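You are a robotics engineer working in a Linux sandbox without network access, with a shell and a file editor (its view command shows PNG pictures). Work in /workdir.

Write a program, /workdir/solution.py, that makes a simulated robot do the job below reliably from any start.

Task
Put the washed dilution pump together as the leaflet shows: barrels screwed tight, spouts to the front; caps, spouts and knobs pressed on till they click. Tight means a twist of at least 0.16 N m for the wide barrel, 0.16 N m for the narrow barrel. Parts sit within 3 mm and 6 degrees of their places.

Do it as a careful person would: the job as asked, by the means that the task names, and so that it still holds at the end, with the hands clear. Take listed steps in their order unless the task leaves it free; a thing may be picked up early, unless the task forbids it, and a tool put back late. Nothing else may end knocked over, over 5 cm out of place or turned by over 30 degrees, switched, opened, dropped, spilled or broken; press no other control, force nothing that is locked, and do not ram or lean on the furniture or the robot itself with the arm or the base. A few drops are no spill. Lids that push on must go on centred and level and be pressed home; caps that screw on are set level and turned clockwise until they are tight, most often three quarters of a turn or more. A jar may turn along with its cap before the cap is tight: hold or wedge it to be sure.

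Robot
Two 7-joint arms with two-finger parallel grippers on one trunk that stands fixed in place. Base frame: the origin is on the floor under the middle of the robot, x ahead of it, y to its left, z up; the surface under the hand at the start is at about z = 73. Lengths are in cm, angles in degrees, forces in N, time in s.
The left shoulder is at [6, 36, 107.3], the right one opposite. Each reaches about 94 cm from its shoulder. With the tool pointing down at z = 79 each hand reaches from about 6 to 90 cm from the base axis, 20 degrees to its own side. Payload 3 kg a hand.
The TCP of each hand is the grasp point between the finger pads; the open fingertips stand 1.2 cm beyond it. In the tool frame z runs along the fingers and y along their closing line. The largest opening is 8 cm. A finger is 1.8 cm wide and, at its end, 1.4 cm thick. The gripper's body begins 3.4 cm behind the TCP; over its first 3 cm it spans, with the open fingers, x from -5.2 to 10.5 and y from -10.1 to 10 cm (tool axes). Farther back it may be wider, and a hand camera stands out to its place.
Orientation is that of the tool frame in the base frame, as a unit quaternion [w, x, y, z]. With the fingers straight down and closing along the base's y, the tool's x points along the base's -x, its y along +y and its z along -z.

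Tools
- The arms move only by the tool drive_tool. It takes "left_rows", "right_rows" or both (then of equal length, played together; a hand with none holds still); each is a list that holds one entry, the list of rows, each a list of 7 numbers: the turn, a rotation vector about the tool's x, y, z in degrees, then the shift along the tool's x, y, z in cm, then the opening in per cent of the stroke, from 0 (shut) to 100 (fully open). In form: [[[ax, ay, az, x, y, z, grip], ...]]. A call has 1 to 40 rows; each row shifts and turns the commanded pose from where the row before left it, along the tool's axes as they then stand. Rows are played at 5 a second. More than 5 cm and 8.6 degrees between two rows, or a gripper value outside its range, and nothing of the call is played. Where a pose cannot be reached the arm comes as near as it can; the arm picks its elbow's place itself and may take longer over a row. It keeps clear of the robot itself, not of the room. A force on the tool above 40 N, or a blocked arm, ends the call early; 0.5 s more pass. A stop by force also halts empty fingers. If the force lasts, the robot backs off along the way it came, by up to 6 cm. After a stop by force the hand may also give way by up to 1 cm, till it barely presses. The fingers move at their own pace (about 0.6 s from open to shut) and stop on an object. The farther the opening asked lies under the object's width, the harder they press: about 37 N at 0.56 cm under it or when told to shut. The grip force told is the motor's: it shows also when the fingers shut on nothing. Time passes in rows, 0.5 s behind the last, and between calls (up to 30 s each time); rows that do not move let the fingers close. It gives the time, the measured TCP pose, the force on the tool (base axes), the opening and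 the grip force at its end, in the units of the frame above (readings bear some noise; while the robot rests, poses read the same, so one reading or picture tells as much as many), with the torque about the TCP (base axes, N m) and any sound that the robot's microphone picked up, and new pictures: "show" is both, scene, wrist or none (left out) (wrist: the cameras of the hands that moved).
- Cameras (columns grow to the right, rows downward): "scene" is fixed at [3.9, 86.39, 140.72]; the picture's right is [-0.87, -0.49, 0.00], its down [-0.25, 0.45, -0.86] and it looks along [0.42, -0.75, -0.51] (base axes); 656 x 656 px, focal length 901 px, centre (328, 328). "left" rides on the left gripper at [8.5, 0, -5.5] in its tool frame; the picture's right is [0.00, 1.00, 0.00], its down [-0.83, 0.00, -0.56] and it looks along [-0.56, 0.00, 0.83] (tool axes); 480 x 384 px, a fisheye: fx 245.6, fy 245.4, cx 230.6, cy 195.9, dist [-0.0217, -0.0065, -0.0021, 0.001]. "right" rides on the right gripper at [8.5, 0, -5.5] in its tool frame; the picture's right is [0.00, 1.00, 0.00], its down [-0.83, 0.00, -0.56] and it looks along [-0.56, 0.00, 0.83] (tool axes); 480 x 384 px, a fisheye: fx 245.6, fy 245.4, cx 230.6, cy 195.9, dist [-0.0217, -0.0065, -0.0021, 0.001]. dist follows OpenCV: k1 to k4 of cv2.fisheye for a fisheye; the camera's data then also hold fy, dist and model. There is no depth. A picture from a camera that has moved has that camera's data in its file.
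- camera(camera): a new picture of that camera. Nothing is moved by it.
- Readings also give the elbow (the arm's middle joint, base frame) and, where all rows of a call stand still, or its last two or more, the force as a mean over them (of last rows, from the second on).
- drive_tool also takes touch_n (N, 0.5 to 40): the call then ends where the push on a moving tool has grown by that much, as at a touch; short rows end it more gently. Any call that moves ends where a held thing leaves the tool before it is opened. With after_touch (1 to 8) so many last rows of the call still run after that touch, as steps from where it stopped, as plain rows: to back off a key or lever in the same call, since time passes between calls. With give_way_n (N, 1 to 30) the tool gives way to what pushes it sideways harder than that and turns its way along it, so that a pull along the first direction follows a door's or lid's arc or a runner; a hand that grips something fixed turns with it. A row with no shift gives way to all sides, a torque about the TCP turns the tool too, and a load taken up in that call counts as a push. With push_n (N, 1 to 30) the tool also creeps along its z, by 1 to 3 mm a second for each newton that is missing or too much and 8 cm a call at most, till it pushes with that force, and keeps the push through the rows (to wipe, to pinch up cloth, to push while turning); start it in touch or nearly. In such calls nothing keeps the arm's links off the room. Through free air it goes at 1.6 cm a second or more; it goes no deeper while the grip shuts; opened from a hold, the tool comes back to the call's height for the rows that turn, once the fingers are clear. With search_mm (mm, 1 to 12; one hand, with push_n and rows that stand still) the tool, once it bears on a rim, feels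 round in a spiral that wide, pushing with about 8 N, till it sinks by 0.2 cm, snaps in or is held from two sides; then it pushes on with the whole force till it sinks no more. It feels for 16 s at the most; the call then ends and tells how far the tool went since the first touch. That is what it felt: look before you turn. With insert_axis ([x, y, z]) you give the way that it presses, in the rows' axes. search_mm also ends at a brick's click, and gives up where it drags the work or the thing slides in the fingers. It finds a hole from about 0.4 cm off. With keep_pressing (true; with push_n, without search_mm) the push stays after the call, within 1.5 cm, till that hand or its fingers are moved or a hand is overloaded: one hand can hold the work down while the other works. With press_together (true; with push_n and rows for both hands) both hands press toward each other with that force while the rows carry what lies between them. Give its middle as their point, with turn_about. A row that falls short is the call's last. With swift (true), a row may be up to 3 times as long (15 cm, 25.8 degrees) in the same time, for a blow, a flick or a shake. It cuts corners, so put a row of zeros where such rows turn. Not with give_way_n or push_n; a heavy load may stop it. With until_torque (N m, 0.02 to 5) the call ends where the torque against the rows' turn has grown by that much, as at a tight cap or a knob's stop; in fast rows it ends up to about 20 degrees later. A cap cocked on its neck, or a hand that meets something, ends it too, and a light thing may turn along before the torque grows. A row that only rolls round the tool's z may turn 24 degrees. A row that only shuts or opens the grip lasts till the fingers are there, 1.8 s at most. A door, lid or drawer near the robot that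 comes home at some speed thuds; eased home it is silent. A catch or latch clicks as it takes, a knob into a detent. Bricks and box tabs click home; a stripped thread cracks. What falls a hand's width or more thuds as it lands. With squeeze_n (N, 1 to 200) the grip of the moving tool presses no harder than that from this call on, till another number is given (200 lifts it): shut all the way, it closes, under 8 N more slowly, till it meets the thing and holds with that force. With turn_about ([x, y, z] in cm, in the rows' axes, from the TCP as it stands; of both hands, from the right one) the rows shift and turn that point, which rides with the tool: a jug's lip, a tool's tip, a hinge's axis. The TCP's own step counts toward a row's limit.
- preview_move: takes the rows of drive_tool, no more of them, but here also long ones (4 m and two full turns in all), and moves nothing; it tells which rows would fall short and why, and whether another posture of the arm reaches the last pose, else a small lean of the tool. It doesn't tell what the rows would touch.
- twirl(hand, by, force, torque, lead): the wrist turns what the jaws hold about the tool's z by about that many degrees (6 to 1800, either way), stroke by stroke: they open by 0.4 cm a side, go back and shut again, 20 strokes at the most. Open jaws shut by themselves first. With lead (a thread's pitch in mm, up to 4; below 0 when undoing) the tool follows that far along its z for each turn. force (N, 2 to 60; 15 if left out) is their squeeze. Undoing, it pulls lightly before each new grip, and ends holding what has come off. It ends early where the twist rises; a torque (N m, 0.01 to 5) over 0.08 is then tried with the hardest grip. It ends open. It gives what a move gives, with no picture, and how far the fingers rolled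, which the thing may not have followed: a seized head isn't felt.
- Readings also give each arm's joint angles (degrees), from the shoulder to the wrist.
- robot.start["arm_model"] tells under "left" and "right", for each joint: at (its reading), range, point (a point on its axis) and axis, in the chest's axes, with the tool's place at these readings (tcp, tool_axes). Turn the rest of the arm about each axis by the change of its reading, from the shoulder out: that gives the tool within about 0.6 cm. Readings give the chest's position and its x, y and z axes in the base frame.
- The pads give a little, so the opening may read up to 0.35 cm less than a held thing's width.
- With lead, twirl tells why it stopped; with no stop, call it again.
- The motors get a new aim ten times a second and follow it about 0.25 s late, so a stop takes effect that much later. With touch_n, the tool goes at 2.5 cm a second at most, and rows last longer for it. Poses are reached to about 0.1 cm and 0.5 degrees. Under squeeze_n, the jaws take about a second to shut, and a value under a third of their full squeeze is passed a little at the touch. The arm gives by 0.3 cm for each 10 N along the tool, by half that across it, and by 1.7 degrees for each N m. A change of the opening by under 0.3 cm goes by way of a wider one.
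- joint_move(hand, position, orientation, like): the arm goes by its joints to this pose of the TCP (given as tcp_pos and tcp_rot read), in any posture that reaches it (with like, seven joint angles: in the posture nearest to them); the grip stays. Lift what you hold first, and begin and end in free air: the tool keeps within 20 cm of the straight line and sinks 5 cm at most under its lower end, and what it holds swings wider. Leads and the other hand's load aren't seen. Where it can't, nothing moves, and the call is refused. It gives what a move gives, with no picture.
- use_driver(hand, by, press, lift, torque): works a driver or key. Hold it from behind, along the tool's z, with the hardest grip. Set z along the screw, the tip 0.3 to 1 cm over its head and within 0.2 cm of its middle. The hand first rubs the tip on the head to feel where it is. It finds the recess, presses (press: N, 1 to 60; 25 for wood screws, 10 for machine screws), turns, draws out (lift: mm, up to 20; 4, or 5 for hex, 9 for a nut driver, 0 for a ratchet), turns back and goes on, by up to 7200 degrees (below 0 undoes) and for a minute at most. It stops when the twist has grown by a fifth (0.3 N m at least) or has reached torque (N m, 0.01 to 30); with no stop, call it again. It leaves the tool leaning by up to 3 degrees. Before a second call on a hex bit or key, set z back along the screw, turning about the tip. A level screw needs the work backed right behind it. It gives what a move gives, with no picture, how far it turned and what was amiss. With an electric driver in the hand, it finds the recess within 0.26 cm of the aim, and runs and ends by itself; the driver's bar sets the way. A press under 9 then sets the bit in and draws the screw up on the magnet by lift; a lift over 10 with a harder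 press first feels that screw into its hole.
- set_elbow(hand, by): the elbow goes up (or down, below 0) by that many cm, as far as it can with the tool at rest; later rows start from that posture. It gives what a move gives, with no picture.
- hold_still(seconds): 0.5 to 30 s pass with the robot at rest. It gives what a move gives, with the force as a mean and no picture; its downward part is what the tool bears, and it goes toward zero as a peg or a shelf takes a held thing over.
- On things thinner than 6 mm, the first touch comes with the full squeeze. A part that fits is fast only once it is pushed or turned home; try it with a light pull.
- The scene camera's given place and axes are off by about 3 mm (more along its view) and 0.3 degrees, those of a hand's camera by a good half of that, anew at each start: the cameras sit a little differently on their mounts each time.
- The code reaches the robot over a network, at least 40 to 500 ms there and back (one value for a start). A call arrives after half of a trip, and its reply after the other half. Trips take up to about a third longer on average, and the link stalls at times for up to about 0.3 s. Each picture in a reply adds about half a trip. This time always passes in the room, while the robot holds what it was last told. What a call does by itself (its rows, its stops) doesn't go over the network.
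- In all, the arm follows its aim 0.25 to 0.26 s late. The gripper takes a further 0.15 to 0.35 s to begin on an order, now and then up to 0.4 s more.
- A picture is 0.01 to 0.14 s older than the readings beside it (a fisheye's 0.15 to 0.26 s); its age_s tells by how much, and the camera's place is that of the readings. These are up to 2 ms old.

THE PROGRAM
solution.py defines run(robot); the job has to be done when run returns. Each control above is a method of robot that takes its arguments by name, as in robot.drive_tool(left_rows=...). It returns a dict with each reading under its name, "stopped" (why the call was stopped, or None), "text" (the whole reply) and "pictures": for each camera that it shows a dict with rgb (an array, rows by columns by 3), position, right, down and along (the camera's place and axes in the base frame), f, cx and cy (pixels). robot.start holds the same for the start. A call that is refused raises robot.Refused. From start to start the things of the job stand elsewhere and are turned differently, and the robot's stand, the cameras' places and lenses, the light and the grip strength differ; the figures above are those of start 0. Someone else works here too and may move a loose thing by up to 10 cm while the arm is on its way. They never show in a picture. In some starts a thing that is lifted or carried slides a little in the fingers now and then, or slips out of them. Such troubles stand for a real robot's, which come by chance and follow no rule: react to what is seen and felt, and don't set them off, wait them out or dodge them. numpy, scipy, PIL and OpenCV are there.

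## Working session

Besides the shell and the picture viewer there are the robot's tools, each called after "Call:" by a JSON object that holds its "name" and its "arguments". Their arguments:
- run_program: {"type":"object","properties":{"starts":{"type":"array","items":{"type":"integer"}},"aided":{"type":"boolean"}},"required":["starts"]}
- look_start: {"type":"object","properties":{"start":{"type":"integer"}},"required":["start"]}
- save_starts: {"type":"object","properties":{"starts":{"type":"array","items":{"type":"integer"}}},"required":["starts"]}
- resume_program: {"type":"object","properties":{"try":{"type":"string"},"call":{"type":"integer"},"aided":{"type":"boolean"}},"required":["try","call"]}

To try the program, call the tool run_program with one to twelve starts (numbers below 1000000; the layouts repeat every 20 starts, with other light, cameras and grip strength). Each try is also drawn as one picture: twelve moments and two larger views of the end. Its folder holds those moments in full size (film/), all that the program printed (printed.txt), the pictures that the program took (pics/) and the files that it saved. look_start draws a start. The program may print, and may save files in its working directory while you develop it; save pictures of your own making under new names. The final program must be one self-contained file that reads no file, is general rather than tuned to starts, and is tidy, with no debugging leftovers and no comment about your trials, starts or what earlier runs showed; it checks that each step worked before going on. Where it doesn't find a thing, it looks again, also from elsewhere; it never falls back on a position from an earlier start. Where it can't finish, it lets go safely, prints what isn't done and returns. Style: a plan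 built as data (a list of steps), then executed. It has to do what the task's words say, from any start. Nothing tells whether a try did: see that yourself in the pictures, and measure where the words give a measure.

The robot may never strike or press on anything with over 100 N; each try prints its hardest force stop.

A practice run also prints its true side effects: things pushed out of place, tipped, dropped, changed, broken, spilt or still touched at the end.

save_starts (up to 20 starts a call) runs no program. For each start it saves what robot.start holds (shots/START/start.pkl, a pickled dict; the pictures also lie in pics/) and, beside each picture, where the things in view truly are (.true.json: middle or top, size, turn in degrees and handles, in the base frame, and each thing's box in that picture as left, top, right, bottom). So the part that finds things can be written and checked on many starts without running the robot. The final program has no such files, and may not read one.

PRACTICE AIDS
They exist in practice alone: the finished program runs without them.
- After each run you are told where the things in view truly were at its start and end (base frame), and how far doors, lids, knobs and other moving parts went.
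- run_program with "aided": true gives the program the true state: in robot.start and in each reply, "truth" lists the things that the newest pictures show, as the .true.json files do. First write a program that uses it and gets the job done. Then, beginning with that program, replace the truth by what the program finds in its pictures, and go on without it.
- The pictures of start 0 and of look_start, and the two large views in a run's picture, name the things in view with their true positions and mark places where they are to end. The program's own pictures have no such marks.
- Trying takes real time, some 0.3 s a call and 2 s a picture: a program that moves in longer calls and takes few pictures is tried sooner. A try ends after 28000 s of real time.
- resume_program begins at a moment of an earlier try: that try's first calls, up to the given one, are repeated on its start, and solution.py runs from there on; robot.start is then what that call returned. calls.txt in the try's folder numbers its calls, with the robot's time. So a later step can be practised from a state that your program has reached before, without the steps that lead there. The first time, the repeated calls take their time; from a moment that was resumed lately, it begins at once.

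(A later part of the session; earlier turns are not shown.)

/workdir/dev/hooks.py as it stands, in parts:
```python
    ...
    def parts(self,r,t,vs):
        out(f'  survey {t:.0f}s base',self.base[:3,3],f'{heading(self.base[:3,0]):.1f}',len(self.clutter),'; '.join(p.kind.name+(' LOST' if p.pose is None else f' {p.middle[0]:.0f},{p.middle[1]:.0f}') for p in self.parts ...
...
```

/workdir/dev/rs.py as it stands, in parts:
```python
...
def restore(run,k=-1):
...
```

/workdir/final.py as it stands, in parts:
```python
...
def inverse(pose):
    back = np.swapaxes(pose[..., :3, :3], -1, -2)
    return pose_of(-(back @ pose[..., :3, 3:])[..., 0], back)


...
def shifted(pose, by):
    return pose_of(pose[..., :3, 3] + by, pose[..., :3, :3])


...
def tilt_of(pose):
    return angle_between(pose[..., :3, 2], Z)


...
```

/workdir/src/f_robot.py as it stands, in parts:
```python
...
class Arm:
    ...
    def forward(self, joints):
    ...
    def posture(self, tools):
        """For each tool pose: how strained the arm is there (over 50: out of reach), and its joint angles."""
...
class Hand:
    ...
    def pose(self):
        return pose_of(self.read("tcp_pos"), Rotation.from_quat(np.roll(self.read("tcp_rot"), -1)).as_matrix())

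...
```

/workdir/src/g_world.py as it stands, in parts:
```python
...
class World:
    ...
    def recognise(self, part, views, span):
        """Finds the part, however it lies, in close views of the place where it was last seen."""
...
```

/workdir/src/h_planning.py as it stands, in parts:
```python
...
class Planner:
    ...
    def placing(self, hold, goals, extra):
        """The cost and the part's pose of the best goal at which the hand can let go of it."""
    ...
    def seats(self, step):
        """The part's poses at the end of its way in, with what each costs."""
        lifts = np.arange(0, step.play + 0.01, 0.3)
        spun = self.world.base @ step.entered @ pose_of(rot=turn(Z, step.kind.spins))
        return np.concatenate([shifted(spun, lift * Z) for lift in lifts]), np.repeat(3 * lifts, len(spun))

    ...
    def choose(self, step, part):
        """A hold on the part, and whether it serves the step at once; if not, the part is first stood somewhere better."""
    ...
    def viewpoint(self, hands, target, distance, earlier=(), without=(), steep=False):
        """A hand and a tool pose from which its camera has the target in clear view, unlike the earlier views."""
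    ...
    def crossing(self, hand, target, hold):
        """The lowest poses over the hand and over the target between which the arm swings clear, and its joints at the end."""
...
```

Call:
{"name": "run_program", "arguments": {"starts": [0,5,6,7,8,9,12,14], "aided": true}}

```text
start 0: the program ran to its end; ended at 1214 s after 386 calls; force stops 0; side effects: none; picture: runs/017_start0/film.png
truly, at the start (base frame, cm): large valve ball middle [28.8, 16.4, 73.9], turned -174.0 degrees; blue valve cage middle [41.3, 9.0, 74.3], turned 38.0 degrees; wide plunger middle [34.2, 4.6, 77.7], turned -109.0 degrees; small valve ball middle [65.4, -14.4, 74.4], turned 41.0 degrees; orange valve cage middle [77.5, 8.5, 74.3], turned -55.0 degrees; narrow plunger middle [67.7, -18.0, 78.5], turned 176.0 degrees; handle bar middle [71.7, -24.3, 75.2], turned 176.0 degrees; wide barrel middle [59.5, 14.8, 78.0], turned -106.0 degrees; blue barrel cap middle [70.0, 16.5, 73.6], turned -97.0 degrees; spout middle [60.0, 26.3, 77.2], turned 180.0 degrees; red knob middle [55.2, 41.9, 73.9], turned 101.0 degrees; narrow barrel middle [76.2, -18.6, 78.0], turned 176.0 degrees; orange barrel cap middle [69.8, 1.2, 74.4], turned 45.0 degrees; spout middle [77.8, -10.1, 77.2], turned 176.0 degrees; red knob middle [69.0, -5.1, 74.7], turned 109.0 degrees; white spray button middle [51.2, -35.5, 83.9], slid to -0.0 (shut 0.0, open 0.5)
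truly, at the end (base frame, cm): blue valve cage middle [54.6, -2.5, 79.3], turned 52.0 degrees; wide plunger middle [54.6, -2.6, 85.4], turned -151.0 degrees; orange valve cage middle [54.6, -11.5, 79.3], turned -48.0 degrees; narrow plunger middle [54.6, -11.5, 85.4], turned -169.0 degrees; handle bar middle [54.6, -7.1, 88.6], turned -90.0 degrees; wide barrel middle [54.6, -2.5, 82.3], turned -42.0 degrees; blue barrel cap middle [54.6, -2.5, 86.4], turned -22.0 degrees; spout middle [47.2, -2.5, 80.1], turned -89.0 degrees; red knob middle [55.2, 41.9, 73.9], turned 101.0 degrees; narrow barrel middle [54.6, -11.5, 82.3], turned 153.0 degrees; orange barrel cap middle [54.6, -11.5, 86.4], turned -28.0 degrees; spout middle [47.2, -11.5, 80.1], turned -90.0 degrees; red knob middle [54.6, -2.6, 90.0], turned -175.0 degrees; white spray button middle [51.2, -35.5, 83.9], slid to -0.0 (shut 0.0, open 0.5); blue spray button middle [52.0, 45.0, 83.7], slid to -0.0 (shut 0.0, open 0.5); white spray head middle [51.2, -35.5, 80.7], turned 70.0 degrees
truly, parts that move: white spray button slides from 0 (shut) to 5 (open) mm: -0 at the start, -0 to -0 on the way, -0 at the end; blue spray button slides from 0 (shut) to 5 (open) mm: -0 at the start, -0 to -0 on the way, -0 at the end; flip lid of the solution bottle turns from 0 (shut) to 150 (open) degrees: -0 at the start, -0 to -0 on the way, -0 at the end; green spray button slides from 0 (shut) to 5 (open) mm: -0 at the start, -0 to -0 on the way, -0 at the end; purple spray button slides from 0 (shut) to 5 (open) mm: -0 at the start, -0 to -0 on the way, -0 at the end

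start 5: the program ran to its end; ended at 743 s after 244 calls; force stops 0; side effects: dp orange gland is still touched; picture: runs/017_start5/film.png
truly, at the start (base frame, cm): large valve ball middle [43.4, 11.6, 73.9], turned -93.0 degrees; blue valve cage middle [28.9, 31.1, 74.3], turned -89.0 degrees; wide plunger middle [70.7, 11.9, 77.7], turned -137.0 degrees; small valve ball middle [65.7, -13.6, 74.4], turned -114.0 degrees; orange valve cage middle [71.2, 1.3, 75.1], turned 57.0 degrees; narrow plunger middle [66.5, -18.8, 78.5], turned 177.0 degrees; handle bar middle [70.8, -25.0, 75.2], turned 177.0 degrees; wide barrel middle [59.6, 13.0, 78.0], turned 146.0 degrees; blue barrel cap middle [48.6, 28.4, 74.4], turned 171.0 degrees; spout middle [60.0, 26.3, 77.2], turned 180.0 degrees; red knob middle [51.8, 11.8, 74.7], turned -60.0 degrees; narrow barrel middle [75.0, -19.2, 78.0], turned 177.0 degrees; orange barrel cap middle [79.3, 6.3, 73.6], turned 123.0 degrees; spout middle [76.4, -10.7, 77.2], turned 177.0 degrees; red knob middle [72.4, -3.6, 74.7], turned 118.0 degrees; white spray button middle [51.2, -35.5, 83.9], slid to -0.0 (shut 0.0, open 0.5)
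truly, at the end (base frame, cm): blue valve cage middle [54.6, -2.5, 79.3], turned -72.0 degrees; wide plunger middle [54.6, -2.5, 85.4], turned -87.0 degrees; orange valve cage middle [54.6, -11.5, 79.3], turned 116.0 degrees; narrow plunger middle [54.6, -11.5, 85.4], turned -77.0 degrees; handle bar middle [70.8, -25.0, 75.2], turned 177.0 degrees; wide barrel middle [54.6, -2.5, 82.3], turned 41.0 degrees; blue barrel cap middle [54.6, -2.5, 86.4], turned 146.0 degrees; spout middle [60.0, 26.3, 77.2], turned 180.0 degrees; red knob middle [51.8, 11.8, 74.7], turned -60.0 degrees; narrow barrel middle [54.6, -11.5, 82.3], turned 130.0 degrees; orange barrel cap middle [74.8, 3.6, 89.0], turned -2.0 degrees; spout middle [76.4, -10.6, 77.1], turned 177.0 degrees; red knob middle [72.4, -3.6, 74.7], turned 118.0 degrees; pump leaflet middle [93.7, -3.2, 86.3], turned -88.0 degrees; second pump board middle [71.3, -13.3, 74.1], turned 177.0 degrees; pump base middle [53.0, -7.0, 76.1], turned -90.0 degrees
truly, parts that move: white spray button slides from 0 (shut) to 5 (open) mm: -0 at the start, -0 to -0 on the way, -0 at the end; blue spray button slides from 0 (shut) to 5 (open) mm: -0 at the start, -0 to -0 on the way, -0 at the end; flip lid of the solution bottle turns from 0 (shut) to 150 (open) degrees: -0 at the start, -0 to -0 on the way, -0 at the end; green spray button slides from 0 (shut) to 5 (open) mm: -0 at the start, -0 to -0 on the way, -0 at the end; dip tube of the white head turns from -32 (shut) to 32 (open) degrees: -0.1 at the start, -0.1 to -0.1 on the way, -0.1 at the end; purple spray button slides from 0 (shut) to 5 (open) mm: -0 at the start, -0 to -0 on the way, -0 at the end

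start 6: the program ran to its end; ended at 1288 s after 413 calls; force stops 0; side effects: none; picture: runs/017_start6/film.png
truly, at the start (base frame, cm): large valve ball middle [55.0, 18.9, 74.7], turned -160.0 degrees; blue valve cage middle [46.2, 22.1, 75.1], turned 160.0 degrees; wide plunger middle [59.7, 27.2, 78.5], turned 139.0 degrees; small valve ball middle [78.6, 6.5, 73.6], turned 50.0 degrees; orange valve cage middle [74.4, -23.3, 75.1], turned -15.0 degrees; narrow plunger middle [68.5, -27.6, 78.5], turned 178.0 degrees; handle bar middle [72.9, -33.7, 75.2], turned 178.0 degrees; wide barrel middle [59.7, 1.4, 78.0], turned -168.0 degrees; blue barrel cap middle [45.8, -0.1, 74.2], turned -68.0 degrees; spout middle [59.3, 16.8, 77.2], turned -178.0 degrees; red knob middle [67.2, 1.5, 73.9], turned -28.0 degrees; narrow barrel middle [77.0, -27.8, 78.0], turned 178.0 degrees; orange barrel cap middle [80.1, 0.3, 73.6], turned 46.0 degrees; spout middle [78.3, -19.2, 77.2], turned 178.0 degrees; red knob middle [73.0, -1.0, 73.9], turned -138.0 degrees; blue spray button middle [52.0, 35.0, 83.7], slid to -0.0 (shut 0.0, open 0.5)
truly, at the end (base frame, cm): blue valve cage middle [54.7, -12.5, 79.3], turned 101.0 degrees; wide plunger middle [54.6, -12.6, 85.4], turned 77.0 degrees; orange valve cage middle [54.7, -21.5, 79.3], turned 162.0 degrees; narrow plunger middle [54.6, -21.5, 85.4], turned -117.0 degrees; handle bar middle [72.9, -33.7, 75.2], turned 178.0 degrees; wide barrel middle [54.6, -12.5, 82.3], turned 95.0 degrees; blue barrel cap middle [54.6, -12.5, 86.4], turned -130.0 degrees; spout middle [59.3, 16.8, 77.2], turned -178.0 degrees; red knob middle [67.2, 1.5, 73.9], turned -28.0 degrees; narrow barrel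 middle [54.6, -21.5, 82.3], turned 135.0 degrees; orange barrel cap middle [38.2, 4.1, 73.6], turned 80.0 degrees; spout middle [78.3, -19.2, 77.2], turned 178.0 degrees; red knob middle [73.0, -1.0, 73.9], turned -138.0 degrees; blue spray button middle [52.0, 35.0, 83.7], slid to -0.0 (shut 0.0, open 0.5); white spray button middle [51.2, -45.5, 83.9], slid to -0.0 (shut 0.0, open 0.5); blue spray head middle [52.0, 35.0, 80.5], turned 0.0 degrees
truly, parts that move: blue spray button slides from 0 (shut) to 5 (open) mm: -0 at the start, -0 to -0 on the way, -0 at the end; white spray button slides from 0 (shut) to 5 (open) mm: -0 at the start, -0 to -0 on the way, -0 at the end; flip lid of the solution bottle turns from 0 (shut) to 150 (open) degrees: -0 at the start, -0 to -0 on the way, -0 at the end; green spray button slides from 0 (shut) to 5 (open) mm: -0 at the start, -0 to -0 on the way, -0 at the end

start 7: the program ran to its end; ended at 1219 s after 319 calls; force stops 0; side effects: none; picture: runs/017_start7/film.png
truly, at the start (base frame, cm): large valve ball middle [46.7, 12.8, 73.9], turned -112.0 degrees; blue valve cage middle [31.5, 16.1, 74.3], turned -177.0 degrees; wide plunger middle [61.7, 27.4, 78.5], turned -178.0 degrees; small valve ball middle [68.9, -21.9, 74.4], turned -111.0 degrees; orange valve cage middle [73.2, -13.8, 75.1], turned -40.0 degrees; narrow plunger middle [73.0, -23.8, 78.5], turned 180.0 degrees; handle bar middle [77.5, -29.8, 75.2], turned 180.0 degrees; wide barrel middle [66.7, 4.3, 78.0], turned 160.0 degrees; blue barrel cap middle [44.5, 34.5, 73.6], turned 151.0 degrees; spout middle [65.0, 21.3, 77.2], turned 180.0 degrees; red knob middle [66.0, 15.7, 74.7], turned 157.0 degrees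; narrow barrel middle [81.5, -23.8, 78.0], turned 180.0 degrees; orange barrel cap middle [75.0, 0.1, 73.6], turned -155.0 degrees; spout middle [82.5, -15.2, 77.2], turned 180.0 degrees; red knob middle [80.7, -7.2, 74.7], turned -91.0 degrees; white spray button middle [56.2, -40.5, 83.9], slid to -0.0 (shut 0.0, open 0.5)
truly, at the end (base frame, cm): blue valve cage middle [59.6, -7.5, 79.3], turned 87.0 degrees; wide plunger middle [59.6, -7.5, 85.4], turned 76.0 degrees; orange valve cage middle [59.6, -16.5, 79.3], turned 72.0 degrees; narrow plunger middle [59.6, -16.6, 85.4], turned 112.0 degrees; handle bar middle [77.5, -29.8, 75.2], turned 180.0 degrees; wide barrel middle [59.6, -7.5, 82.3], turned 57.0 degrees; blue barrel cap middle [59.6, -7.6, 86.4], turned 78.0 degrees; spout middle [52.3, -7.5, 80.1], turned -90.0 degrees; red knob middle [66.0, 15.7, 74.7], turned 157.0 degrees; narrow barrel middle [59.6, -16.5, 82.3], turned 131.0 degrees; orange barrel cap middle [59.6, -16.5, 86.4], turned 173.0 degrees; spout middle [85.5, -22.3, 74.6], turned 180.0 degrees; red knob middle [80.7, -7.2, 74.7], turned -91.0 degrees; white spray button middle [56.2, -40.5, 83.9], slid to -0.0 (shut 0.0, open 0.5); blue spray button middle [57.0, 40.0, 83.7], slid to -0.0 (shut 0.0, open 0.5); white spray head middle [56.2, -40.5, 80.7], turned 70.0 degrees
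truly, parts that move: white spray button slides from 0 (shut) to 5 (open) mm: -0 at the start, -0 to -0 on the way, -0 at the end; blue spray button slides from 0 (shut) to 5 (open) mm: -0 at the start, -0 to -0 on the way, -0 at the end; green spray button slides from 0 (shut) to 5 (open) mm: -0 at the start, -0 to -0 on the way, -0 at the end; flip lid of the solution bottle turns from 0 (shut) to 150 (open) degrees: -0 at the start, -0 to -0 on the way, -0 at the end; purple spray button slides from 0 (shut) to 5 (open) mm: -0 at the start, -0 to -0 on the way, -0 at the end

start 8: the program ran to its end; ended at 1428 s after 418 calls; force stops 0; side effects: none; picture: runs/017_start8/film.png
truly, at the start (base frame, cm): large valve ball middle [80.6, 7.8, 73.9], turned 149.0 degrees; blue valve cage middle [49.3, 40.8, 74.3], turned -84.0 degrees; wide plunger middle [59.6, 37.8, 78.5], turned -108.0 degrees; small valve ball middle [68.2, 0.5, 74.4], turned 29.0 degrees; orange valve cage middle [64.4, -31.5, 74.3], turned 123.0 degrees; narrow plunger middle [68.0, -18.8, 78.5], turned 180.0 degrees; handle bar middle [72.5, -24.8, 75.2], turned 180.0 degrees; wide barrel middle [62.5, 10.6, 78.0], turned 40.0 degrees; blue barrel cap middle [52.1, 28.0, 74.4], turned 119.0 degrees; spout middle [60.1, 26.3, 77.2], turned -174.0 degrees; red knob middle [49.4, 9.9, 74.7], turned -121.0 degrees; narrow barrel middle [76.5, -18.8, 78.0], turned 180.0 degrees; orange barrel cap middle [63.1, -8.8, 74.4], turned -69.0 degrees; spout middle [77.5, -10.2, 77.2], turned 180.0 degrees; red knob middle [81.1, -20.2, 74.7], turned 105.0 degrees; purple spray button middle [63.9, -37.3, 83.7], slid to -0.0 (shut 0.0, open 0.5)
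truly, at the end (base frame, cm): blue valve cage middle [54.6, -2.6, 79.3], turned -71.0 degrees; wide plunger middle [54.6, -2.5, 85.4], turned 180.0 degrees; orange valve cage middle [54.6, -11.6, 79.3], turned 30.0 degrees; narrow plunger middle [54.6, -11.5, 85.4], turned -169.0 degrees; handle bar middle [72.5, -24.7, 75.2], turned 180.0 degrees; wide barrel middle [54.6, -2.5, 82.3], turned 1.0 degrees; blue barrel cap middle [54.6, -2.5, 86.4], turned 163.0 degrees; spout middle [47.2, -2.7, 80.2], turned -86.0 degrees; red knob middle [49.5, 10.0, 74.7], turned -121.0 degrees; narrow barrel middle [54.6, -11.5, 82.3], turned -8.0 degrees; orange barrel cap middle [54.6, -11.5, 86.4], turned -91.0 degrees; spout middle [77.6, -9.9, 77.1], turned 180.0 degrees; red knob middle [38.3, 10.3, 73.9], turned 176.0 degrees; white spray button middle [51.2, -35.5, 83.9], slid to -0.0 (shut 0.0, open 0.5); blue spray button middle [52.0, 45.0, 83.7], slid to -0.0 (shut 0.0, open 0.5); white spray head middle [51.2, -35.5, 80.7], turned 70.0 degrees
truly, parts that move: purple spray button slides from 0 (shut) to 5 (open) mm: -0 at the start, -0 to -0 on the way, -0 at the end; flip lid of the solution bottle turns from 0 (shut) to 150 (open) degrees: -0 at the start, -0 to -0 on the way, -0 at the end; blue spray button slides from 0 (shut) to 5 (open) mm: -0 at the start, -0 to -0 on the way, -0 at the end; white spray button slides from 0 (shut) to 5 (open) mm: -0 at the start, -0 to -0 on the way, -0 at the end; green spray button slides from 0 (shut) to 5 (open) mm: -0 at the start, -0 to -0 on the way, -0 at the end

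start 9: the program ran to its end; ended at 980 s after 318 calls; force stops 0; side effects: none; picture: runs/017_start9/film.png
truly, at the start (base frame, cm): large valve ball middle [52.1, 9.3, 74.7], turned 67.0 degrees; blue valve cage middle [54.6, 28.9, 75.1], turned 64.0 degrees; wide plunger middle [63.7, 35.4, 78.5], turned 1.0 degrees; small valve ball middle [63.7, -17.3, 74.4], turned 116.0 degrees; orange valve cage middle [66.2, 2.8, 75.1], turned -34.0 degrees; narrow plunger middle [67.5, -17.9, 78.5], turned 179.0 degrees; handle bar middle [71.9, -24.0, 75.2], turned 179.0 degrees; wide barrel middle [60.7, 13.8, 78.0], turned -73.0 degrees; blue barrel cap middle [79.0, 11.6, 73.6], turned 125.0 degrees; spout middle [60.0, 26.3, 77.2], turned 180.0 degrees; red knob middle [63.8, 30.5, 74.7], turned 177.0 degrees; narrow barrel middle [76.0, -18.0, 78.0], turned 179.0 degrees; orange barrel cap middle [71.9, -10.9, 74.4], turned 3.0 degrees; spout middle [77.2, -9.5, 77.2], turned 179.0 degrees; red knob middle [39.7, 0.3, 73.9], turned -47.0 degrees; white spray button middle [51.2, -35.5, 83.9], slid to -0.0 (shut 0.0, open 0.5)
truly, at the end (base frame, cm): blue valve cage middle [54.6, -2.5, 79.3], turned -45.0 degrees; wide plunger middle [54.6, -2.5, 85.4], turned 28.0 degrees; orange valve cage middle [54.5, -11.5, 79.3], turned 72.0 degrees; narrow plunger middle [54.5, -11.6, 85.4], turned 3.0 degrees; handle bar middle [71.9, -24.0, 75.2], turned 179.0 degrees; wide barrel middle [54.6, -2.5, 82.3], turned -39.0 degrees; blue barrel cap middle [54.6, -2.5, 86.4], turned 121.0 degrees; spout middle [47.3, -2.5, 80.1], turned -91.0 degrees; red knob middle [63.8, 30.5, 74.7], turned 177.0 degrees; narrow barrel middle [54.6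, -11.5, 82.3], turned -122.0 degrees; orange barrel cap middle [54.6, -11.5, 86.4], turned -81.0 degrees; spout middle [47.2, -11.5, 80.1], turned -91.0 degrees; red knob middle [39.7, 0.3, 73.9], turned -47.0 degrees; white spray button middle [51.2, -35.5, 83.9], slid to -0.0 (shut 0.0, open 0.5); blue spray button middle [52.0, 45.0, 83.7], slid to -0.0 (shut 0.0, open 0.5); white spray head middle [51.2, -35.5, 80.7], turned 70.0 degrees
truly, parts that move: white spray button slides from 0 (shut) to 5 (open) mm: -0 at the start, -0 to -0 on the way, -0 at the end; blue spray button slides from 0 (shut) to 5 (open) mm: -0 at the start, -0 to -0 on the way, -0 at the end; flip lid of the solution bottle turns from 0 (shut) to 150 (open) degrees: -0 at the start, -0 to -0 on the way, -0 at the end; green spray button slides from 0 (shut) to 5 (open) mm: -0 at the start, -0 to -0 on the way, -0 at the end; purple spray button slides from 0 (shut) to 5 (open) mm: -0 at the start, -0 to -0 on the way, -0 at the end

start 12: the program ran to its end; ended at 708 s after 191 calls; force stops 0; side effects: none; picture: runs/017_start12/film.png
truly, at the start (base frame, cm): large valve ball middle [37.6, 23.3, 73.9], turned 150.0 degrees; blue valve cage middle [52.0, 27.0, 75.1], turned -117.0 degrees; wide plunger middle [33.8, 39.4, 77.7], turned -139.0 degrees; small valve ball middle [71.8, -18.6, 74.4], turned -131.0 degrees; orange valve cage middle [55.9, -28.3, 74.3], turned 33.0 degrees; narrow plunger middle [67.1, -17.5, 78.5], turned 177.0 degrees; handle bar middle [71.2, -23.8, 75.2], turned 177.0 degrees; wide barrel middle [63.6, 10.5, 78.0], turned 173.0 degrees; blue barrel cap middle [76.6, 16.8, 73.6], turned 179.0 degrees; spout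 middle [60.7, 25.2, 77.2], turned -177.0 degrees; red knob middle [31.2, 13.9, 73.9], turned 35.0 degrees; narrow barrel middle [76.8, -16.4, 78.0], turned 121.0 degrees; orange barrel cap middle [75.6, 2.3, 74.4], turned 101.0 degrees; spout middle [77.1, -9.5, 77.2], turned 177.0 degrees; red knob middle [76.4, -30.8, 73.9], turned 65.0 degrees; pink spray button middle [58.2, -38.2, 83.7], slid to -0.0 (shut 0.0, open 0.5)
truly, at the end (base frame, cm): blue valve cage middle [54.6, -2.5, 79.4], turned -33.0 degrees; wide plunger middle [33.8, 39.4, 77.7], turned -139.0 degrees; orange valve cage middle [54.6, -11.6, 79.4], turned 118.0 degrees; narrow plunger middle [67.1, -17.5, 78.5], turned 177.0 degrees; handle bar middle [71.2, -23.8, 75.2], turned 177.0 degrees; wide barrel middle [54.6, -2.5, 82.3], turned 111.0 degrees; blue barrel cap middle [76.6, 16.8, 73.6], turned 179.0 degrees; spout middle [60.7, 25.3, 77.2], turned -177.0 degrees; red knob middle [31.2, 13.9, 73.9], turned 35.0 degrees; narrow barrel middle [54.6, -11.5, 82.3], turned 95.0 degrees; orange barrel cap middle [75.6, 2.3, 74.4], turned 101.0 degrees; spout middle [77.1, -9.5, 77.2], turned 177.0 degrees; red knob middle [76.4, -30.8, 73.9], turned 65.0 degrees; blue spray button middle [52.0, 45.0, 83.7], slid to -0.0 (shut 0.0, open 0.5); blue spray head middle [52.0, 45.0, 80.5], turned 0.0 degrees; blue-topped spray bottle middle [52.0, 45.0, 77.6], turned 0.0 degrees
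truly, parts that move: pink spray button slides from 0 (shut) to 5 (open) mm: -0 at the start, -0 to -0 on the way, -0 at the end; blue spray button slides from 0 (shut) to 5 (open) mm: -0 at the start, -0 to -0 on the way, -0 at the end; white spray button slides from 0 (shut) to 5 (open) mm: -0 at the start, -0 to -0 on the way, -0 at the end; flip lid of the solution bottle turns from 0 (shut) to 150 (open) degrees: -0 at the start, -0 to -0 on the way, -0 at the end; green spray button slides from 0 (shut) to 5 (open) mm: -0 at the start, -0 to -0 on the way, -0 at the end; dip tube of the white head turns from -32 (shut) to 32 (open) degrees: -0.1 at the start, -0.1 to -0.1 on the way, -0.1 at the end

start 14: the program ran to its end; ended at 1069 s after 373 calls; force stops 0; side effects: none; picture: runs/017_start14/film.png
truly, at the start (base frame, cm): large valve ball middle [59.5, 7.1, 73.9], turned 18.0 degrees; blue valve cage middle [72.4, 17.9, 74.3], turned 0.0 degrees; wide plunger middle [54.9, 37.5, 78.5], turned -108.0 degrees; small valve ball middle [71.4, -18.6, 74.4], turned 163.0 degrees; orange valve cage middle [74.8, 12.8, 74.3], turned -73.0 degrees; narrow plunger middle [67.5, -19.5, 78.5], turned -180.0 degrees; handle bar middle [72.0, -25.5, 75.2], turned -180.0 degrees; wide barrel middle [58.5, 14.6, 78.0], turned 153.0 degrees; blue barrel cap middle [44.3, 33.5, 74.1], turned -143.0 degrees; spout middle [60.0, 26.3, 77.2], turned 180.0 degrees; red knob middle [41.8, 11.8, 73.9], turned 107.0 degrees; narrow barrel middle [76.0, -19.5, 78.0], turned -180.0 degrees; orange barrel cap middle [71.5, 7.3, 73.6], turned -162.0 degrees; spout middle [76.9, -10.9, 77.2], turned -180.0 degrees; red knob middle [58.9,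 -26.8, 73.9], turned 86.0 degrees; white spray button middle [51.2, -35.5, 83.9], slid to -0.0 (shut 0.0, open 0.5)
truly, at the end (base frame, cm): blue valve cage middle [54.5, -2.6, 79.3], turned 176.0 degrees; wide plunger middle [54.6, -2.5, 85.4], turned -136.0 degrees; orange valve cage middle [54.6, -11.6, 79.3], turned -48.0 degrees; narrow plunger middle [54.5, -11.6, 85.4], turned -156.0 degrees; handle bar middle [54.6, -7.0, 88.6], turned 90.0 degrees; wide barrel middle [54.6, -2.6, 82.3], turned -67.0 degrees; blue barrel cap middle [54.6, -2.6, 86.4], turned -167.0 degrees; spout middle [47.3, -2.6, 80.1], turned -90.0 degrees; red knob middle [54.6, -11.5, 90.0], turned 99.0 degrees; narrow barrel middle [54.6, -11.6, 82.3], turned 150.0 degrees; orange barrel cap middle [54.6, -11.6, 86.4], turned -86.0 degrees; spout middle [47.2, -11.5, 80.1], turned -92.0 degrees; red knob middle [54.6, -2.6, 90.0], turned -114.0 degrees; white spray button middle [51.2, -35.5, 83.9], slid to -0.0 (shut 0.0, open 0.5); blue spray button middle [52.0, 45.0, 83.7], slid to -0.0 (shut 0.0, open 0.5); white spray head middle [51.2, -35.5, 80.7], turned 70.0 degrees
truly, parts that move: white spray button slides from 0 (shut) to 5 (open) mm: -0 at the start, -0 to -0 on the way, -0 at the end; blue spray button slides from 0 (shut) to 5 (open) mm: -0 at the start, -0 to -0 on the way, -0 at the end; flip lid of the solution bottle turns from 0 (shut) to 150 (open) degrees: -0 at the start, -0 to -0 on the way, -0 at the end; green spray button slides from 0 (shut) to 5 (open) mm: -0 at the start, -0 to -0 on the way, -0 at the end; purple spray button slides from 0 (shut) to 5 (open) mm: -0 at the start, -0 to -0 on the way, -0 at the end; pink spray button slides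 from 0 (shut) to 5 (open) mm: -0 at the start, -0 to -0 on the way, -0 at the end; dip tube of the pink head turns from -32 (shut) to 32 (open) degrees: -0.1 at the start, -0.1 to -0.1 on the way, -0.1 at the end
```

```bash
cd /workdir; cat > dev/lg.sh <<'E'
#!/bin/bash
# the unusual lines of a run's log: dev/lg.sh 017_start5 [from-pattern]
grep -vE "calibrate|^ +File|\^|^    |in place$|recognise.* 4 .*err|in hand 0.[012]|sink True|seated True|take .* cost [0-9]\.|holds|pairing" /workdir/runs/$1*/log.txt | sed 's/np.float64//g; s/  */ /g' | cut -c1-${2:-170} | awk '{k=$0; sub(/^\[[^]]*\]/,"",k); if(k!=p) print; p=k}'
E
chmod +x dev/lg.sh; for s in 14 5 9 12; do echo "== $s"; dev/lg.sh 017_start$s | head -30; done
```

```text
== 14
[7 t22] survey 37s base [52.91 -7. 73. ] 0.0 9155 large ball 60,7; small ball 71,-19; blue cage 72,18; orange cage 75,13; wide barrel 58,15; narrow barrel 76,-19; wide pl
[30 t107] recognise wide barrel 4 0.4s [(15, 'left'), (16, 'left')] NO
[30 t107] recognise wide barrel 13 11.7s [(15, 'left'), (16, 'left')] ('at [54.51 22.66 78.11] err [ 0.01 -0.04 0.11] tilt 0/0', (0.65))
[90 t246] take right cost 13.1 tilt 45 yaw 135 pitch 45 w 1.2 [ 71.36 -18.6 75.42]
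[311 t930] recognise handle bar 4 0.5s [(88, 'right'), (89, 'right')] NO
[311 t930] recognise handle bar 13 1.3s [(88, 'right'), (89, 'right')] NO
[314 t937] recognise handle bar 4 0.4s [(89, 'right'), (90, 'right')] NO
[314 t937] recognise handle bar 13 1.2s [(89, 'right'), (90, 'right')] ('at [ 71.96 -25.44 75.19] err [-0.04 0.06 -0.01] tilt 2/0', (0.83))
[323 t962] base 0.29->0.29 True [0. 0. 0.] [(92, 'right')]
[352 t1030] base 0.33->0.33 True [0. 0. 0.] [(98, 'right')]
[372 t1069] the pump is put together
[373 t1069] cpu 153 MB 386
== 5
[7 t23] survey 36s base [52.99 -7.05 72.99] 0.0 9108 large ball 44,12; small ball 66,-14; blue cage 29,31; orange cage 71,1; wide barrel 60,13; narrow barrel 75,-19; wide
[58 t160] in hand 1.62 [(22, 'left')] [-1.06 -0. 1.23] [0. 0. 0.] 0.19 at [ 53.73 -12.08 82.1 ] err [-0.97 -0.58 -1.2 ] tilt 0/4
[61 t166] in hand 2.14 [(23, 'left')] [1.69 0. 1.32] [-0. 0. -0.] 0.45 at [ 53.02 -11.52 81.41] err [-0.58 -0.02 -2.59] tilt 0/5
[64 t169] in hand 1.80 [(24, 'left')] [1.26 0.01 1.28] [ 0. 0. -0.] 0.45 at [ 53.44 -11.54 81.43] err [-1.76 0.06 -3.87] tilt 0/5
[64 t169] the small ball can't be put there as it is held
[67 t176] in hand 1.80 [(25, 'left')] [-0.61 0. 1.69] [ 0. 0. -0.] 0.10 at [ 40.84 -27.74 74.69] err [-1.16 0.06 -5.51] tilt 0/5
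[236 t722] joint_move was refused: it found no way there; nothing moved
[241 t733] recognise orange cap 4 1.2s [(72, 'left'), (73, 'left')] NO
[241 t733] recognise orange cap 13 1.4s [(72, 'left'), (73, 'left')] NO
[243 t739] recognise orange cap 4 1.3s [(73, 'left'), (74, 'left')] NO
[243 t739] recognise orange cap 13 1.7s [(73, 'left'), (74, 'left')] NO
[243 t739] the orange cap is not where it was
[243 t739] Traceback (most recent call last):
Trouble: the orange cap is not where it was

During handling of the above exception, another exception occurred:

Traceback (most recent call last):
TypeError: unsupported operand type(s) for -: 'float' and 'NoneType'

[244 t739] cpu 97 MB 377
== 9
[7 t22] survey 37s base [52.86 -7.01 72.99] 0.0 8394 large ball 52,9; small ball 64,-17; blue cage 55,29; orange cage 66,3; wide barrel 61,14; narrow barrel 76,-18; wide 
[46 t130] take left cost 12.1 tilt 15 yaw -197 pitch 15 w 1.2 [ 63.61 -17.32 75.3 ]
[218 t697] in hand 0.30 [(68, 'left')] [-0.09 0.01 -0.11] [-0.3 2.8 -0.6] 0.62 at [47.18 -2.52 84.2 ] err [ 0.08 -0.02 0.1 ] tilt 3/1
[248 t772] recognise handle bar 4 0.5s [(75, 'right'), (76, 'right')] NO
[248 t772] recognise handle bar 13 1.4s [(75, 'right'), (76, 'right')] NO
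[250 t778] recognise handle bar 4 0.4s [(76, 'right'), (77, 'right')] NO
[250 t778] recognise handle bar 13 1.5s [(76, 'right'), (77, 'right')] NO
[250 t778] the handle bar is not where it was
[254 t791] recognise handle bar 4 0.6s [(78, 'right'), (79, 'right')] NO
[254 t791] recognise handle bar 13 1.4s [(78, 'right'), (79, 'right')] NO
[256 t797] recognise handle bar 4 0.4s [(79, 'right'), (80, 'right')] NO
[256 t797] recognise handle bar 13 1.8s [(79, 'right'), (80, 'right')] NO
[256 t797] the handle bar is not where it was
[260 t808] recognise handle bar 4 0.5s [(81, 'right'), (82, 'right')] NO
[260 t808] recognise handle bar 13 1.2s [(81, 'right'), (82, 'right')] NO
[262 t815] recognise handle bar 4 0.6s [(82, 'right'), (83, 'right')] NO
[262 t815] recognise handle bar 13 1.5s [(82, 'right'), (83, 'right')] NO
[262 t815] the handle bar is not where it was
[266 t826] recognise handle bar 4 0.6s [(84, 'right'), (85, 'right')] NO
[266 t826] recognise handle bar 13 1.4s [(84, 'right'), (85, 'right')] NO
[268 t833] recognise handle bar 4 0.4s [(85, 'right'), (86, 'right')] NO
[268 t833] recognise handle bar 13 2.0s [(85, 'right'), (86, 'right')] NO
[268 t833] the handle bar is not where it was
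[272 t844] recognise handle bar 4 0.3s [(87, 'right'), (88, 'right')] NO
[272 t844] recognise handle bar 13 1.5s [(87, 'right'), (88, 'right')] NO
[274 t851] recognise handle bar 4 0.5s [(88, 'right'), (89, 'right')] NO
[274 t851] recognise handle bar 13 1.8s [(88, 'right'), (89, 'right')] NO
[274 t851] the handle bar is not where it was
[278 t865] recognise handle bar 4 0.7s [(90, 'right'), (91, 'right')] NO
[278 t865] recognise handle bar 13 1.5s [(90, 'right'), (91, 'right')] NO
== 12
[7 t26] survey 38s base [52.93 -6.95 73.02] -0.0 8523 large ball 38,23; small ball 72,-19; blue cage 52,27; orange cage 56,-28; wide barrel 64,11; narrow barrel 77,-16; w
[45 t169] take right cost 11.0 tilt 30 yaw -105 pitch 30 w 1.2 [ 71.86 -18.58 75.39]
[67 t225] the blue cage has been moved
[71 t233] recognise blue cage 4 1.3s [(28, 'right'), (29, 'right')] NO
[71 t233] recognise blue cage 13 2.7s [(28, 'right'), (29, 'right')] ('at [61.06 29.73 75.26] err [-0.04 0.03 0.16] tilt 1/0', (0.66))
[157 t667] joint_move was refused: it found no way there; nothing moved
[190 t705] there is no clear way there
[190 t705] not done: wide plunger, narrow plunger, blue cap, orange cap, spout, spout, handle bar, knob, knob
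[191 t705] cpu 81 MB 327
```

```bash
cd /workdir && for s in 0 6 7 8; do echo "== $s"; dev/lg.sh 017_start$s 150 | grep -v "recognise.*NO" | head -34; done
```

```text
== 0
[7 t24] survey 38s base [52.85 -7.01 73. ] 0.0 9151 large ball 29,16; small ball 65,-14; blue cage 41,9; orange cage 77,9; wide barrel 59,15; narrow b
[45 t148] take right cost 10.0 tilt 15 yaw 160 pitch 15 w 1.2 [ 65.42 -14.51 75.28]
[237 t802] take left cost 13.5 tilt 31 yaw -65 pitch 28 w 0.5 [77.81 -9.69 80.23]
[262 t876] take right cost 10.7 tilt 29 yaw 143 pitch 30 w 2.4 [ 71.23 -26. 76.25]
[269 t899] the fingers did not get the handle bar
[280 t926] recognise handle bar 13 1.2s [(80, 'right'), (81, 'right')] ('at [ 71.73 -24.33 75.16] err [-0.07 -0.03 -0.04] tilt 4/0', (0.7))
[291 t954] base 0.33->0.33 True [0. 0. 0.] [(83, 'right')]
[308 t993] base 0.33->0.33 True [0. 0. 0.] [(88, 'right')]
[313 t1004] base 0.33->0.33 True [0. 0. 0.] [(89, 'right')]
[319 t1021] there is no room to take the knob
[385 t1213] not done: knob
[386 t1213] cpu 195 MB 425
== 6
[7 t26] survey 48s base [ 52.93 -16.96 73.02] -0.0 10153 large ball 55,19; small ball 79,6; blue cage 46,22; orange cage 74,-23; wide barrel 60,1; nar
[219 t813] joint_move was refused: it found no way there; nothing moved
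[240 t868] in hand 0.44 [(68, 'left')] [ 0.29 -0. 0.05] [-0.1 6.1 -0. ] 0.85 at [38.4 4.43 76.77] err [0.1 0.23 0.37] tilt 2/3
[254 t902] joint_move was refused: it found no way there; nothing moved
[275 t950] in hand 0.61 [(76, 'left')] [0.38 0.03 0.06] [ 0. 9.2 -0. ] 0.81 at [38.29 4.53 76.82] err [-0.01 0.33 0.32] tilt 1/1
[291 t988] joint_move was refused: it found no way there; nothing moved
[342 t1107] in hand 0.41 [(93, 'left')] [0.26 0.06 0. ] [0.2 5.1 0.1] 0.77 at [38.2 4.49 76.84] err [-0.1 0.19 0.34] tilt 3/3
[354 t1138] crossing 3.5s
[356 t1143] joint_move was refused: it found no way there; nothing moved
[358 t1149] in hand 0.35 [(97, 'left')] [ 0.18 0.07 -0.03] [0.2 5.1 0.1] 0.79 at [38.24 4.38 76.8 ] err [-0.06 0.18 0.3 ] tilt 3/3
[373 t1187] joint_move was refused: it found no way there; nothing moved
[375 t1192] in hand 0.31 [(101, 'left')] [ 0.15 0.02 -0.07] [-0. 4.4 -0. ] 0.86 at [38.28 4.35 76.84] err [0.18 0.25 0.34] tilt 4/5
[387 t1223] crossing 2.3s
[389 t1227] joint_move was refused: it found no way there; nothing moved
[391 t1235] in hand 0.42 [(105, 'left')] [ 0.04 0.05 -0.15] [ 0. -8.2 -0. ] 0.64 at [38.33 4.3 76.88] err [-0.17 -0. 0.28] tilt 16/5
[406 t1270] joint_move was refused: it found no way there; nothing moved
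[408 t1276] in hand 0.40 [(109, 'left')] [0.26 0.06 0.05] [0.1 5.3 0. ] 0.84 at [38.32 4.42 76.74] err [0.02 0.32 0.34] tilt 3/4
[412 t1287] not done: orange cap, spout, spout, handle bar, knob, knob
[413 t1287] cpu 180 MB 410
== 7
[7 t25] survey 37s base [ 57.91 -11.99 72.99] -0.0 9449 large ball 47,13; small ball 69,-22; blue cage 31,16; orange cage 73,-14; wide barrel 67,4; na
[234 t844] there is no clear way there
[247 t902] the spout slipped from the fingers
[248 t904] the right hand did not get there: stopped (right hand): the held thing left the tool; the commanded pose is now the measured one
[255 t924] there is no room to take the spout
[265 t963] there is no room to take the spout
[272 t997] there is no room to take the spout
[280 t1035] there is no room to take the spout
[288 t1074] there is no room to take the spout
[303 t1136] there is no room to take the spout
[309 t1166] crossing 2.1s
[317 t1208] there is no room to take the spout
[318 t1218] not done: spout, handle bar, knob, knob
[319 t1218] cpu 270 MB 385
== 8
[7 t22] survey 37s base [52.9 -6.93 72.99] 0.0 8422 large ball 81,8; small ball 68,1; blue cage 49,41; orange cage 64,-31; wide barrel 62,11; narrow b
[52 t155] the fingers did not get the small ball
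[111 t262] in hand 0.53 [(37, 'left')] [ 0.31 -0. -0.43] [0. 0. 0.] 0.40 at [ 54.86 -11.29 83.74] err [0.36 0.21 0.34] tilt 0/23
[121 t282] take left cost 16.1 tilt 6 yaw -91 pitch 135 w 3.1 [49.32 40.89 74.51]
[162 t390] take right cost 11.5 tilt 24 yaw -86 pitch 30 w 1.2 [ 64.4 -31.4 76.14]
[206 t608] the narrow barrel slipped from the fingers
[207 t609] the right hand did not get there: stopped (right hand): the held thing left the tool; the commanded pose is now the measured one
[237 t771] the wide plunger slipped from the fingers
[238 t772] the left hand did not get there: stopped (left hand): the held thing left the tool; the commanded pose is now the measured one
[332 t1025] in hand 0.79 [(93, 'left')] [0.03 0.01 0.2 ] [ 0. -10.6 -0.3] 0.55 at [47.34 -2.42 83.84] err [ 0.04 0.18 -0.46] tilt 10/2
[352 t1070] the spout did not click
[367 t1133] crossing 2.5s
[380 t1161] there is no room to take the spout
[417 t1427] not done: spout, spout, handle bar, knob, knob
[418 t1427] cpu 376 MB 407
```

```bash
cd /workdir && grep -E "^(15[3-9]|16[0-2]) " runs/017_start12/spy.txt | cut -c1-330; echo; grep -E "^(23[2-8]) " runs/017_start5/spy.txt | cut -c1-330; grep -c REFUSED runs/017*/spy.txt
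```

```text
153 t659.2 [1128] twirl {'by': 1300, 'force': 30, 'torque': 0.25, 'lead': 3.0} r [54.54, -11.52, 85.82] F[-0.2, -1.0, -0.6] T[-0.02, 0.0, -0.02] o4.44 g0.1 fingers rolled: 64.0 | strokes: 3 | stopped: the twist at the wrist rose to the torque asked for
154 t662.7 [1133] drive_tool {'right_rows': 12, 'show': 'wrist'} r [54.52, -11.5, 92.91] F[1.0, 0.5, 0.2] T[0.04, 0.03, -0.01] o4.44 g0.0 
155 t665.5 [1136] joint_move {'position': [30.712150718620332, 33.88770277639915, 88.59015185196587], 'orientation': [0.11303899832181544, -0.4957224306869052, 0.858616436401261, 0.06526309611002579], 'like': [72.03704563783627, 39.71617165311885, -1.428057791734086, 92.97962377606183, -3.5737852393390432, 32.626649923333446, 13
156 t666.7 [1138] drive_tool {'right_rows': 1, 'show': 'wrist'} r [30.72, 33.87, 88.62] F[0.3, -0.2, 1.1] T[-0.01, 0.01, 0.02] o4.44 g0.1 
157 joint_move REFUSED it found no way there; nothing moved
158 t669.1 [1140] joint_move {'position': [30.712150718620332, 33.88770277639915, 88.59015185196587], 'orientation': [0.11303899832181544, -0.4957224306869052, 0.858616436401261, 0.06526309611002579], 'like': [72.03704563783627, 39.71617165311885, -1.428057791734086, 92.97962377606183, -3.5737852393390432, 32.626649923333446, 13
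159 t670.3 [1143] drive_tool {'right_rows': 1, 'show': 'wrist'} r [30.72, 33.87, 88.62] F[0.0, -0.4, -0.6] T[0.0, 0.02, 0.03] o4.44 g0.0 
160 joint_move REFUSED it found no way there; nothing moved
161 t672.5 [1145] joint_move {'position': [30.712150718620332, 33.88770277639915, 88.59015185196587], 'orientation': [0.11303899832181544, -0.4957224306869052, 0.858616436401261, 0.06526309611002579], 'like': [72.03704563783627, 39.71617165311885, -1.428057791734086, 92.97962377606183, -3.5737852393390432, 32.626649923333446, 13
162 t673.6 [1148] drive_tool {'right_rows': 1, 'show': 'wrist'} r [30.72, 33.87, 88.62] F[-0.2, 1.0, -0.8] T[0.01, -0.01, -0.03] o4.44 g0.0 

232 t717.4 [1241] drive_tool {'left_rows': 3, 'touch_n': 4.0} l [79.33, 6.18, 74.73] F[-1.1, 0.6, 0.1] T[-0.03, 0.0, 0.01] o4.91 g0.1 
233 t719.3 [1244] drive_tool {'left_rows': 1} l [79.33, 6.19, 74.73] F[-0.2, -0.2, 0.1] T[0.04, -0.01, 0.01] o3.57 g31.1 
234 t721.4 [1248] drive_tool {'left_rows': 7} l [79.35, 6.18, 77.59] F[0.4, 0.0, -0.9] T[-0.01, -0.03, -0.02] o3.57 g30.5 
235 t722.5 [1251] drive_tool {'left_rows': 2} l [79.28, 6.22, 83.72] F[-0.3, -0.8, -0.2] T[-0.01, -0.02, 0.03] o3.57 g30.5 
236 joint_move REFUSED it found no way there; nothing moved
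237 joint_move REFUSED it found no way there; nothing moved
238 t727.2 [1265] joint_move {'position': [78.99105164131771, 6.242233449631607, 86.15408717331705], 'orientation': [9.050716111186642e-18, 0.9890158633619168, -6.055975556860637e-17, 0.14780941112961063], 'like': [25.070978420598287, 50.36640392657394, -2.859813634282218, 78.13806976247483, -7.6685233736347165, 36.1416782506550
runs/017_start0/spy.txt:0
runs/017_start12/spy.txt:12
runs/017_start14/spy.txt:0
runs/017_start5/spy.txt:2
runs/017_start6/spy.txt:12
runs/017_start7/spy.txt:0
runs/017_start8/spy.txt:0
runs/017_start9/spy.txt:0
```

```bash
cd /workdir && cat >> dev/rs.py <<'P'
def at_shot(F,S,i):
    F.link.reading.update({k:v for k,v in S[i].items() if k!='pictures'})
P
cat > t2.py <<'P'
from dev.rs import *
F,W,P,S,V,states,records=restore('017_start12',6)
i=states[6]['shot']; at_shot(F,S,i); p=W.parts[6]; h=F.hands[1]
print(h.joints,h.arm.low,h.arm.high, F.hands[0].pose[:3,3])
v=V([(i,'right')])
hand,tool=P.viewpoint([h],p.last_seen,19,v,without=[p])
top,over,j,low=P.crossing(h,tool,None); print(top[:3,3],over[:3,3],j,tilt_of(over))
J=np.linspace(h.joints,j,7); T,pts,_=h.arm.forward(J); print(T[:,:3,3]); print(pts[:,3]); print(pts[:,4])
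for run,k,call in (('017_start6',9,0),('017_start5',9,0)):
    F,W,P,S,V,states,records=restore(run,k)
    i=states[k]['shot']+2; at_shot(F,S,i); p=W.parts[9]; 
    r=[r for r in records if r[0]=='recognise' and r[1]=='orange cap'][0]; W.put(p,r[5])
    H,d=P.choose(PLAN[9],p); c,g=P.placing(H,*P.seats(PLAN[9])); T=shifted(g,7.2*Z)@inverse(H.inside)
    print(run,H.hand.side,H.tool[:3,3],H.hand.arm.posture(H.tool[None]),T[:3,3],H.hand.arm.posture(T[None]),H.hand.arm.low,H.hand.arm.high)
P
OMP_NUM_THREADS=1 python3 t2.py; python3 - <<'P'
import re,glob
import numpy as np
for side in 'lr':
    J=[];Q=[]
    for f in glob.glob('/workdir/runs/01[67]_*/spy.txt'):
        for l in open(f):
            m=re.search(r"joint_move.*'like': (\[[^]]*\])\} ([lr]) (\[[^]]*\])",l)
            if m and m[2]==side: J.append(eval(m[1])); Q.append(eval(m[3]))
    J=np.array(J); print(side,len(J),J.min(0).round(),J.max(0).round())
P
```

```text
[71.7 39.7 -1.1 92.9 -4.2 32.9 14.4] [-164.  -99. -164.    6. -164.  -33. -209.] [164.  99. 164. 174. 164. 179. 119.] [ 42.03  38.   111.97]
[30.72 33.87 88.62] [29.11 39.27 87.28] [ 77.88  56.4   -3.52  61.97 -13.63  58.71  82.81] 164.99999999957234
[[30.79 33.83 88.61]
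 [30.55 35.08 88.29]
 [30.31 36.18 88.  ]
 [30.05 37.15 87.75]
 [29.76 37.99 87.54]
 [29.45 38.7  87.38]
 [29.11 39.27 87.28]]
[[ 14.47 -10.84 126.35]
 [ 14.33  -9.86 125.04]
 [ 14.15  -8.93 123.69]
 [ 13.92  -8.07 122.3 ]
 [ 13.64  -7.28 120.87]
 [ 13.32  -6.55 119.42]
 [ 12.96  -5.9  117.93]]
[[ 25.82  21.05 106.43]
 [ 25.59  22.91 106.54]
 [ 25.24  24.67 106.65]
 [ 24.78  26.32 106.74]
 [ 24.2   27.85 106.83]
 [ 23.5   29.26 106.91]
 [ 22.69  30.54 106.99]]
017_start6 left [80.09  0.34 74.72] (array([0.36]), array([[  26.93,   68.42,   -1.83,   70.15,   -1.48,   10.48, -178.1 ]])) [ 54.63 -21.44  94.55] (array([0.]), array([[ 61.34,  39.65,  -8.77,  83.93, -29.94,  49.94, -91.75]])) [-164.  -99. -164.    6. -164.  -33. -209.] [164.  99. 164. 174. 164. 179. 119.]
017_start5 left [79.31  6.26 74.7 ] (array([1.68]), array([[  16.94,   63.6 ,    6.13,   83.02,   -1.03,   -1.08, -190.92]])) [ 54.66 -11.54  94.47] (array([0.]), array([[36.83, 47.9 ,  3.12, 63.73, 16.2 , 92.21, 36.6 ]])) [-164.  -99. -164.    6. -164.  -33. -209.] [164.  99. 164. 174. 164. 179. 119.]
l 437 [  -9.  -36.  -25.   53.  -53.    2. -198.] [ 69.  68.  15. 158.  48.  96.  99.]
r 472 [  -3.  -36.  -35.   29.  -64.   18. -201.] [ 72.  66.  11. 154.  36. 104. 112.]
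```

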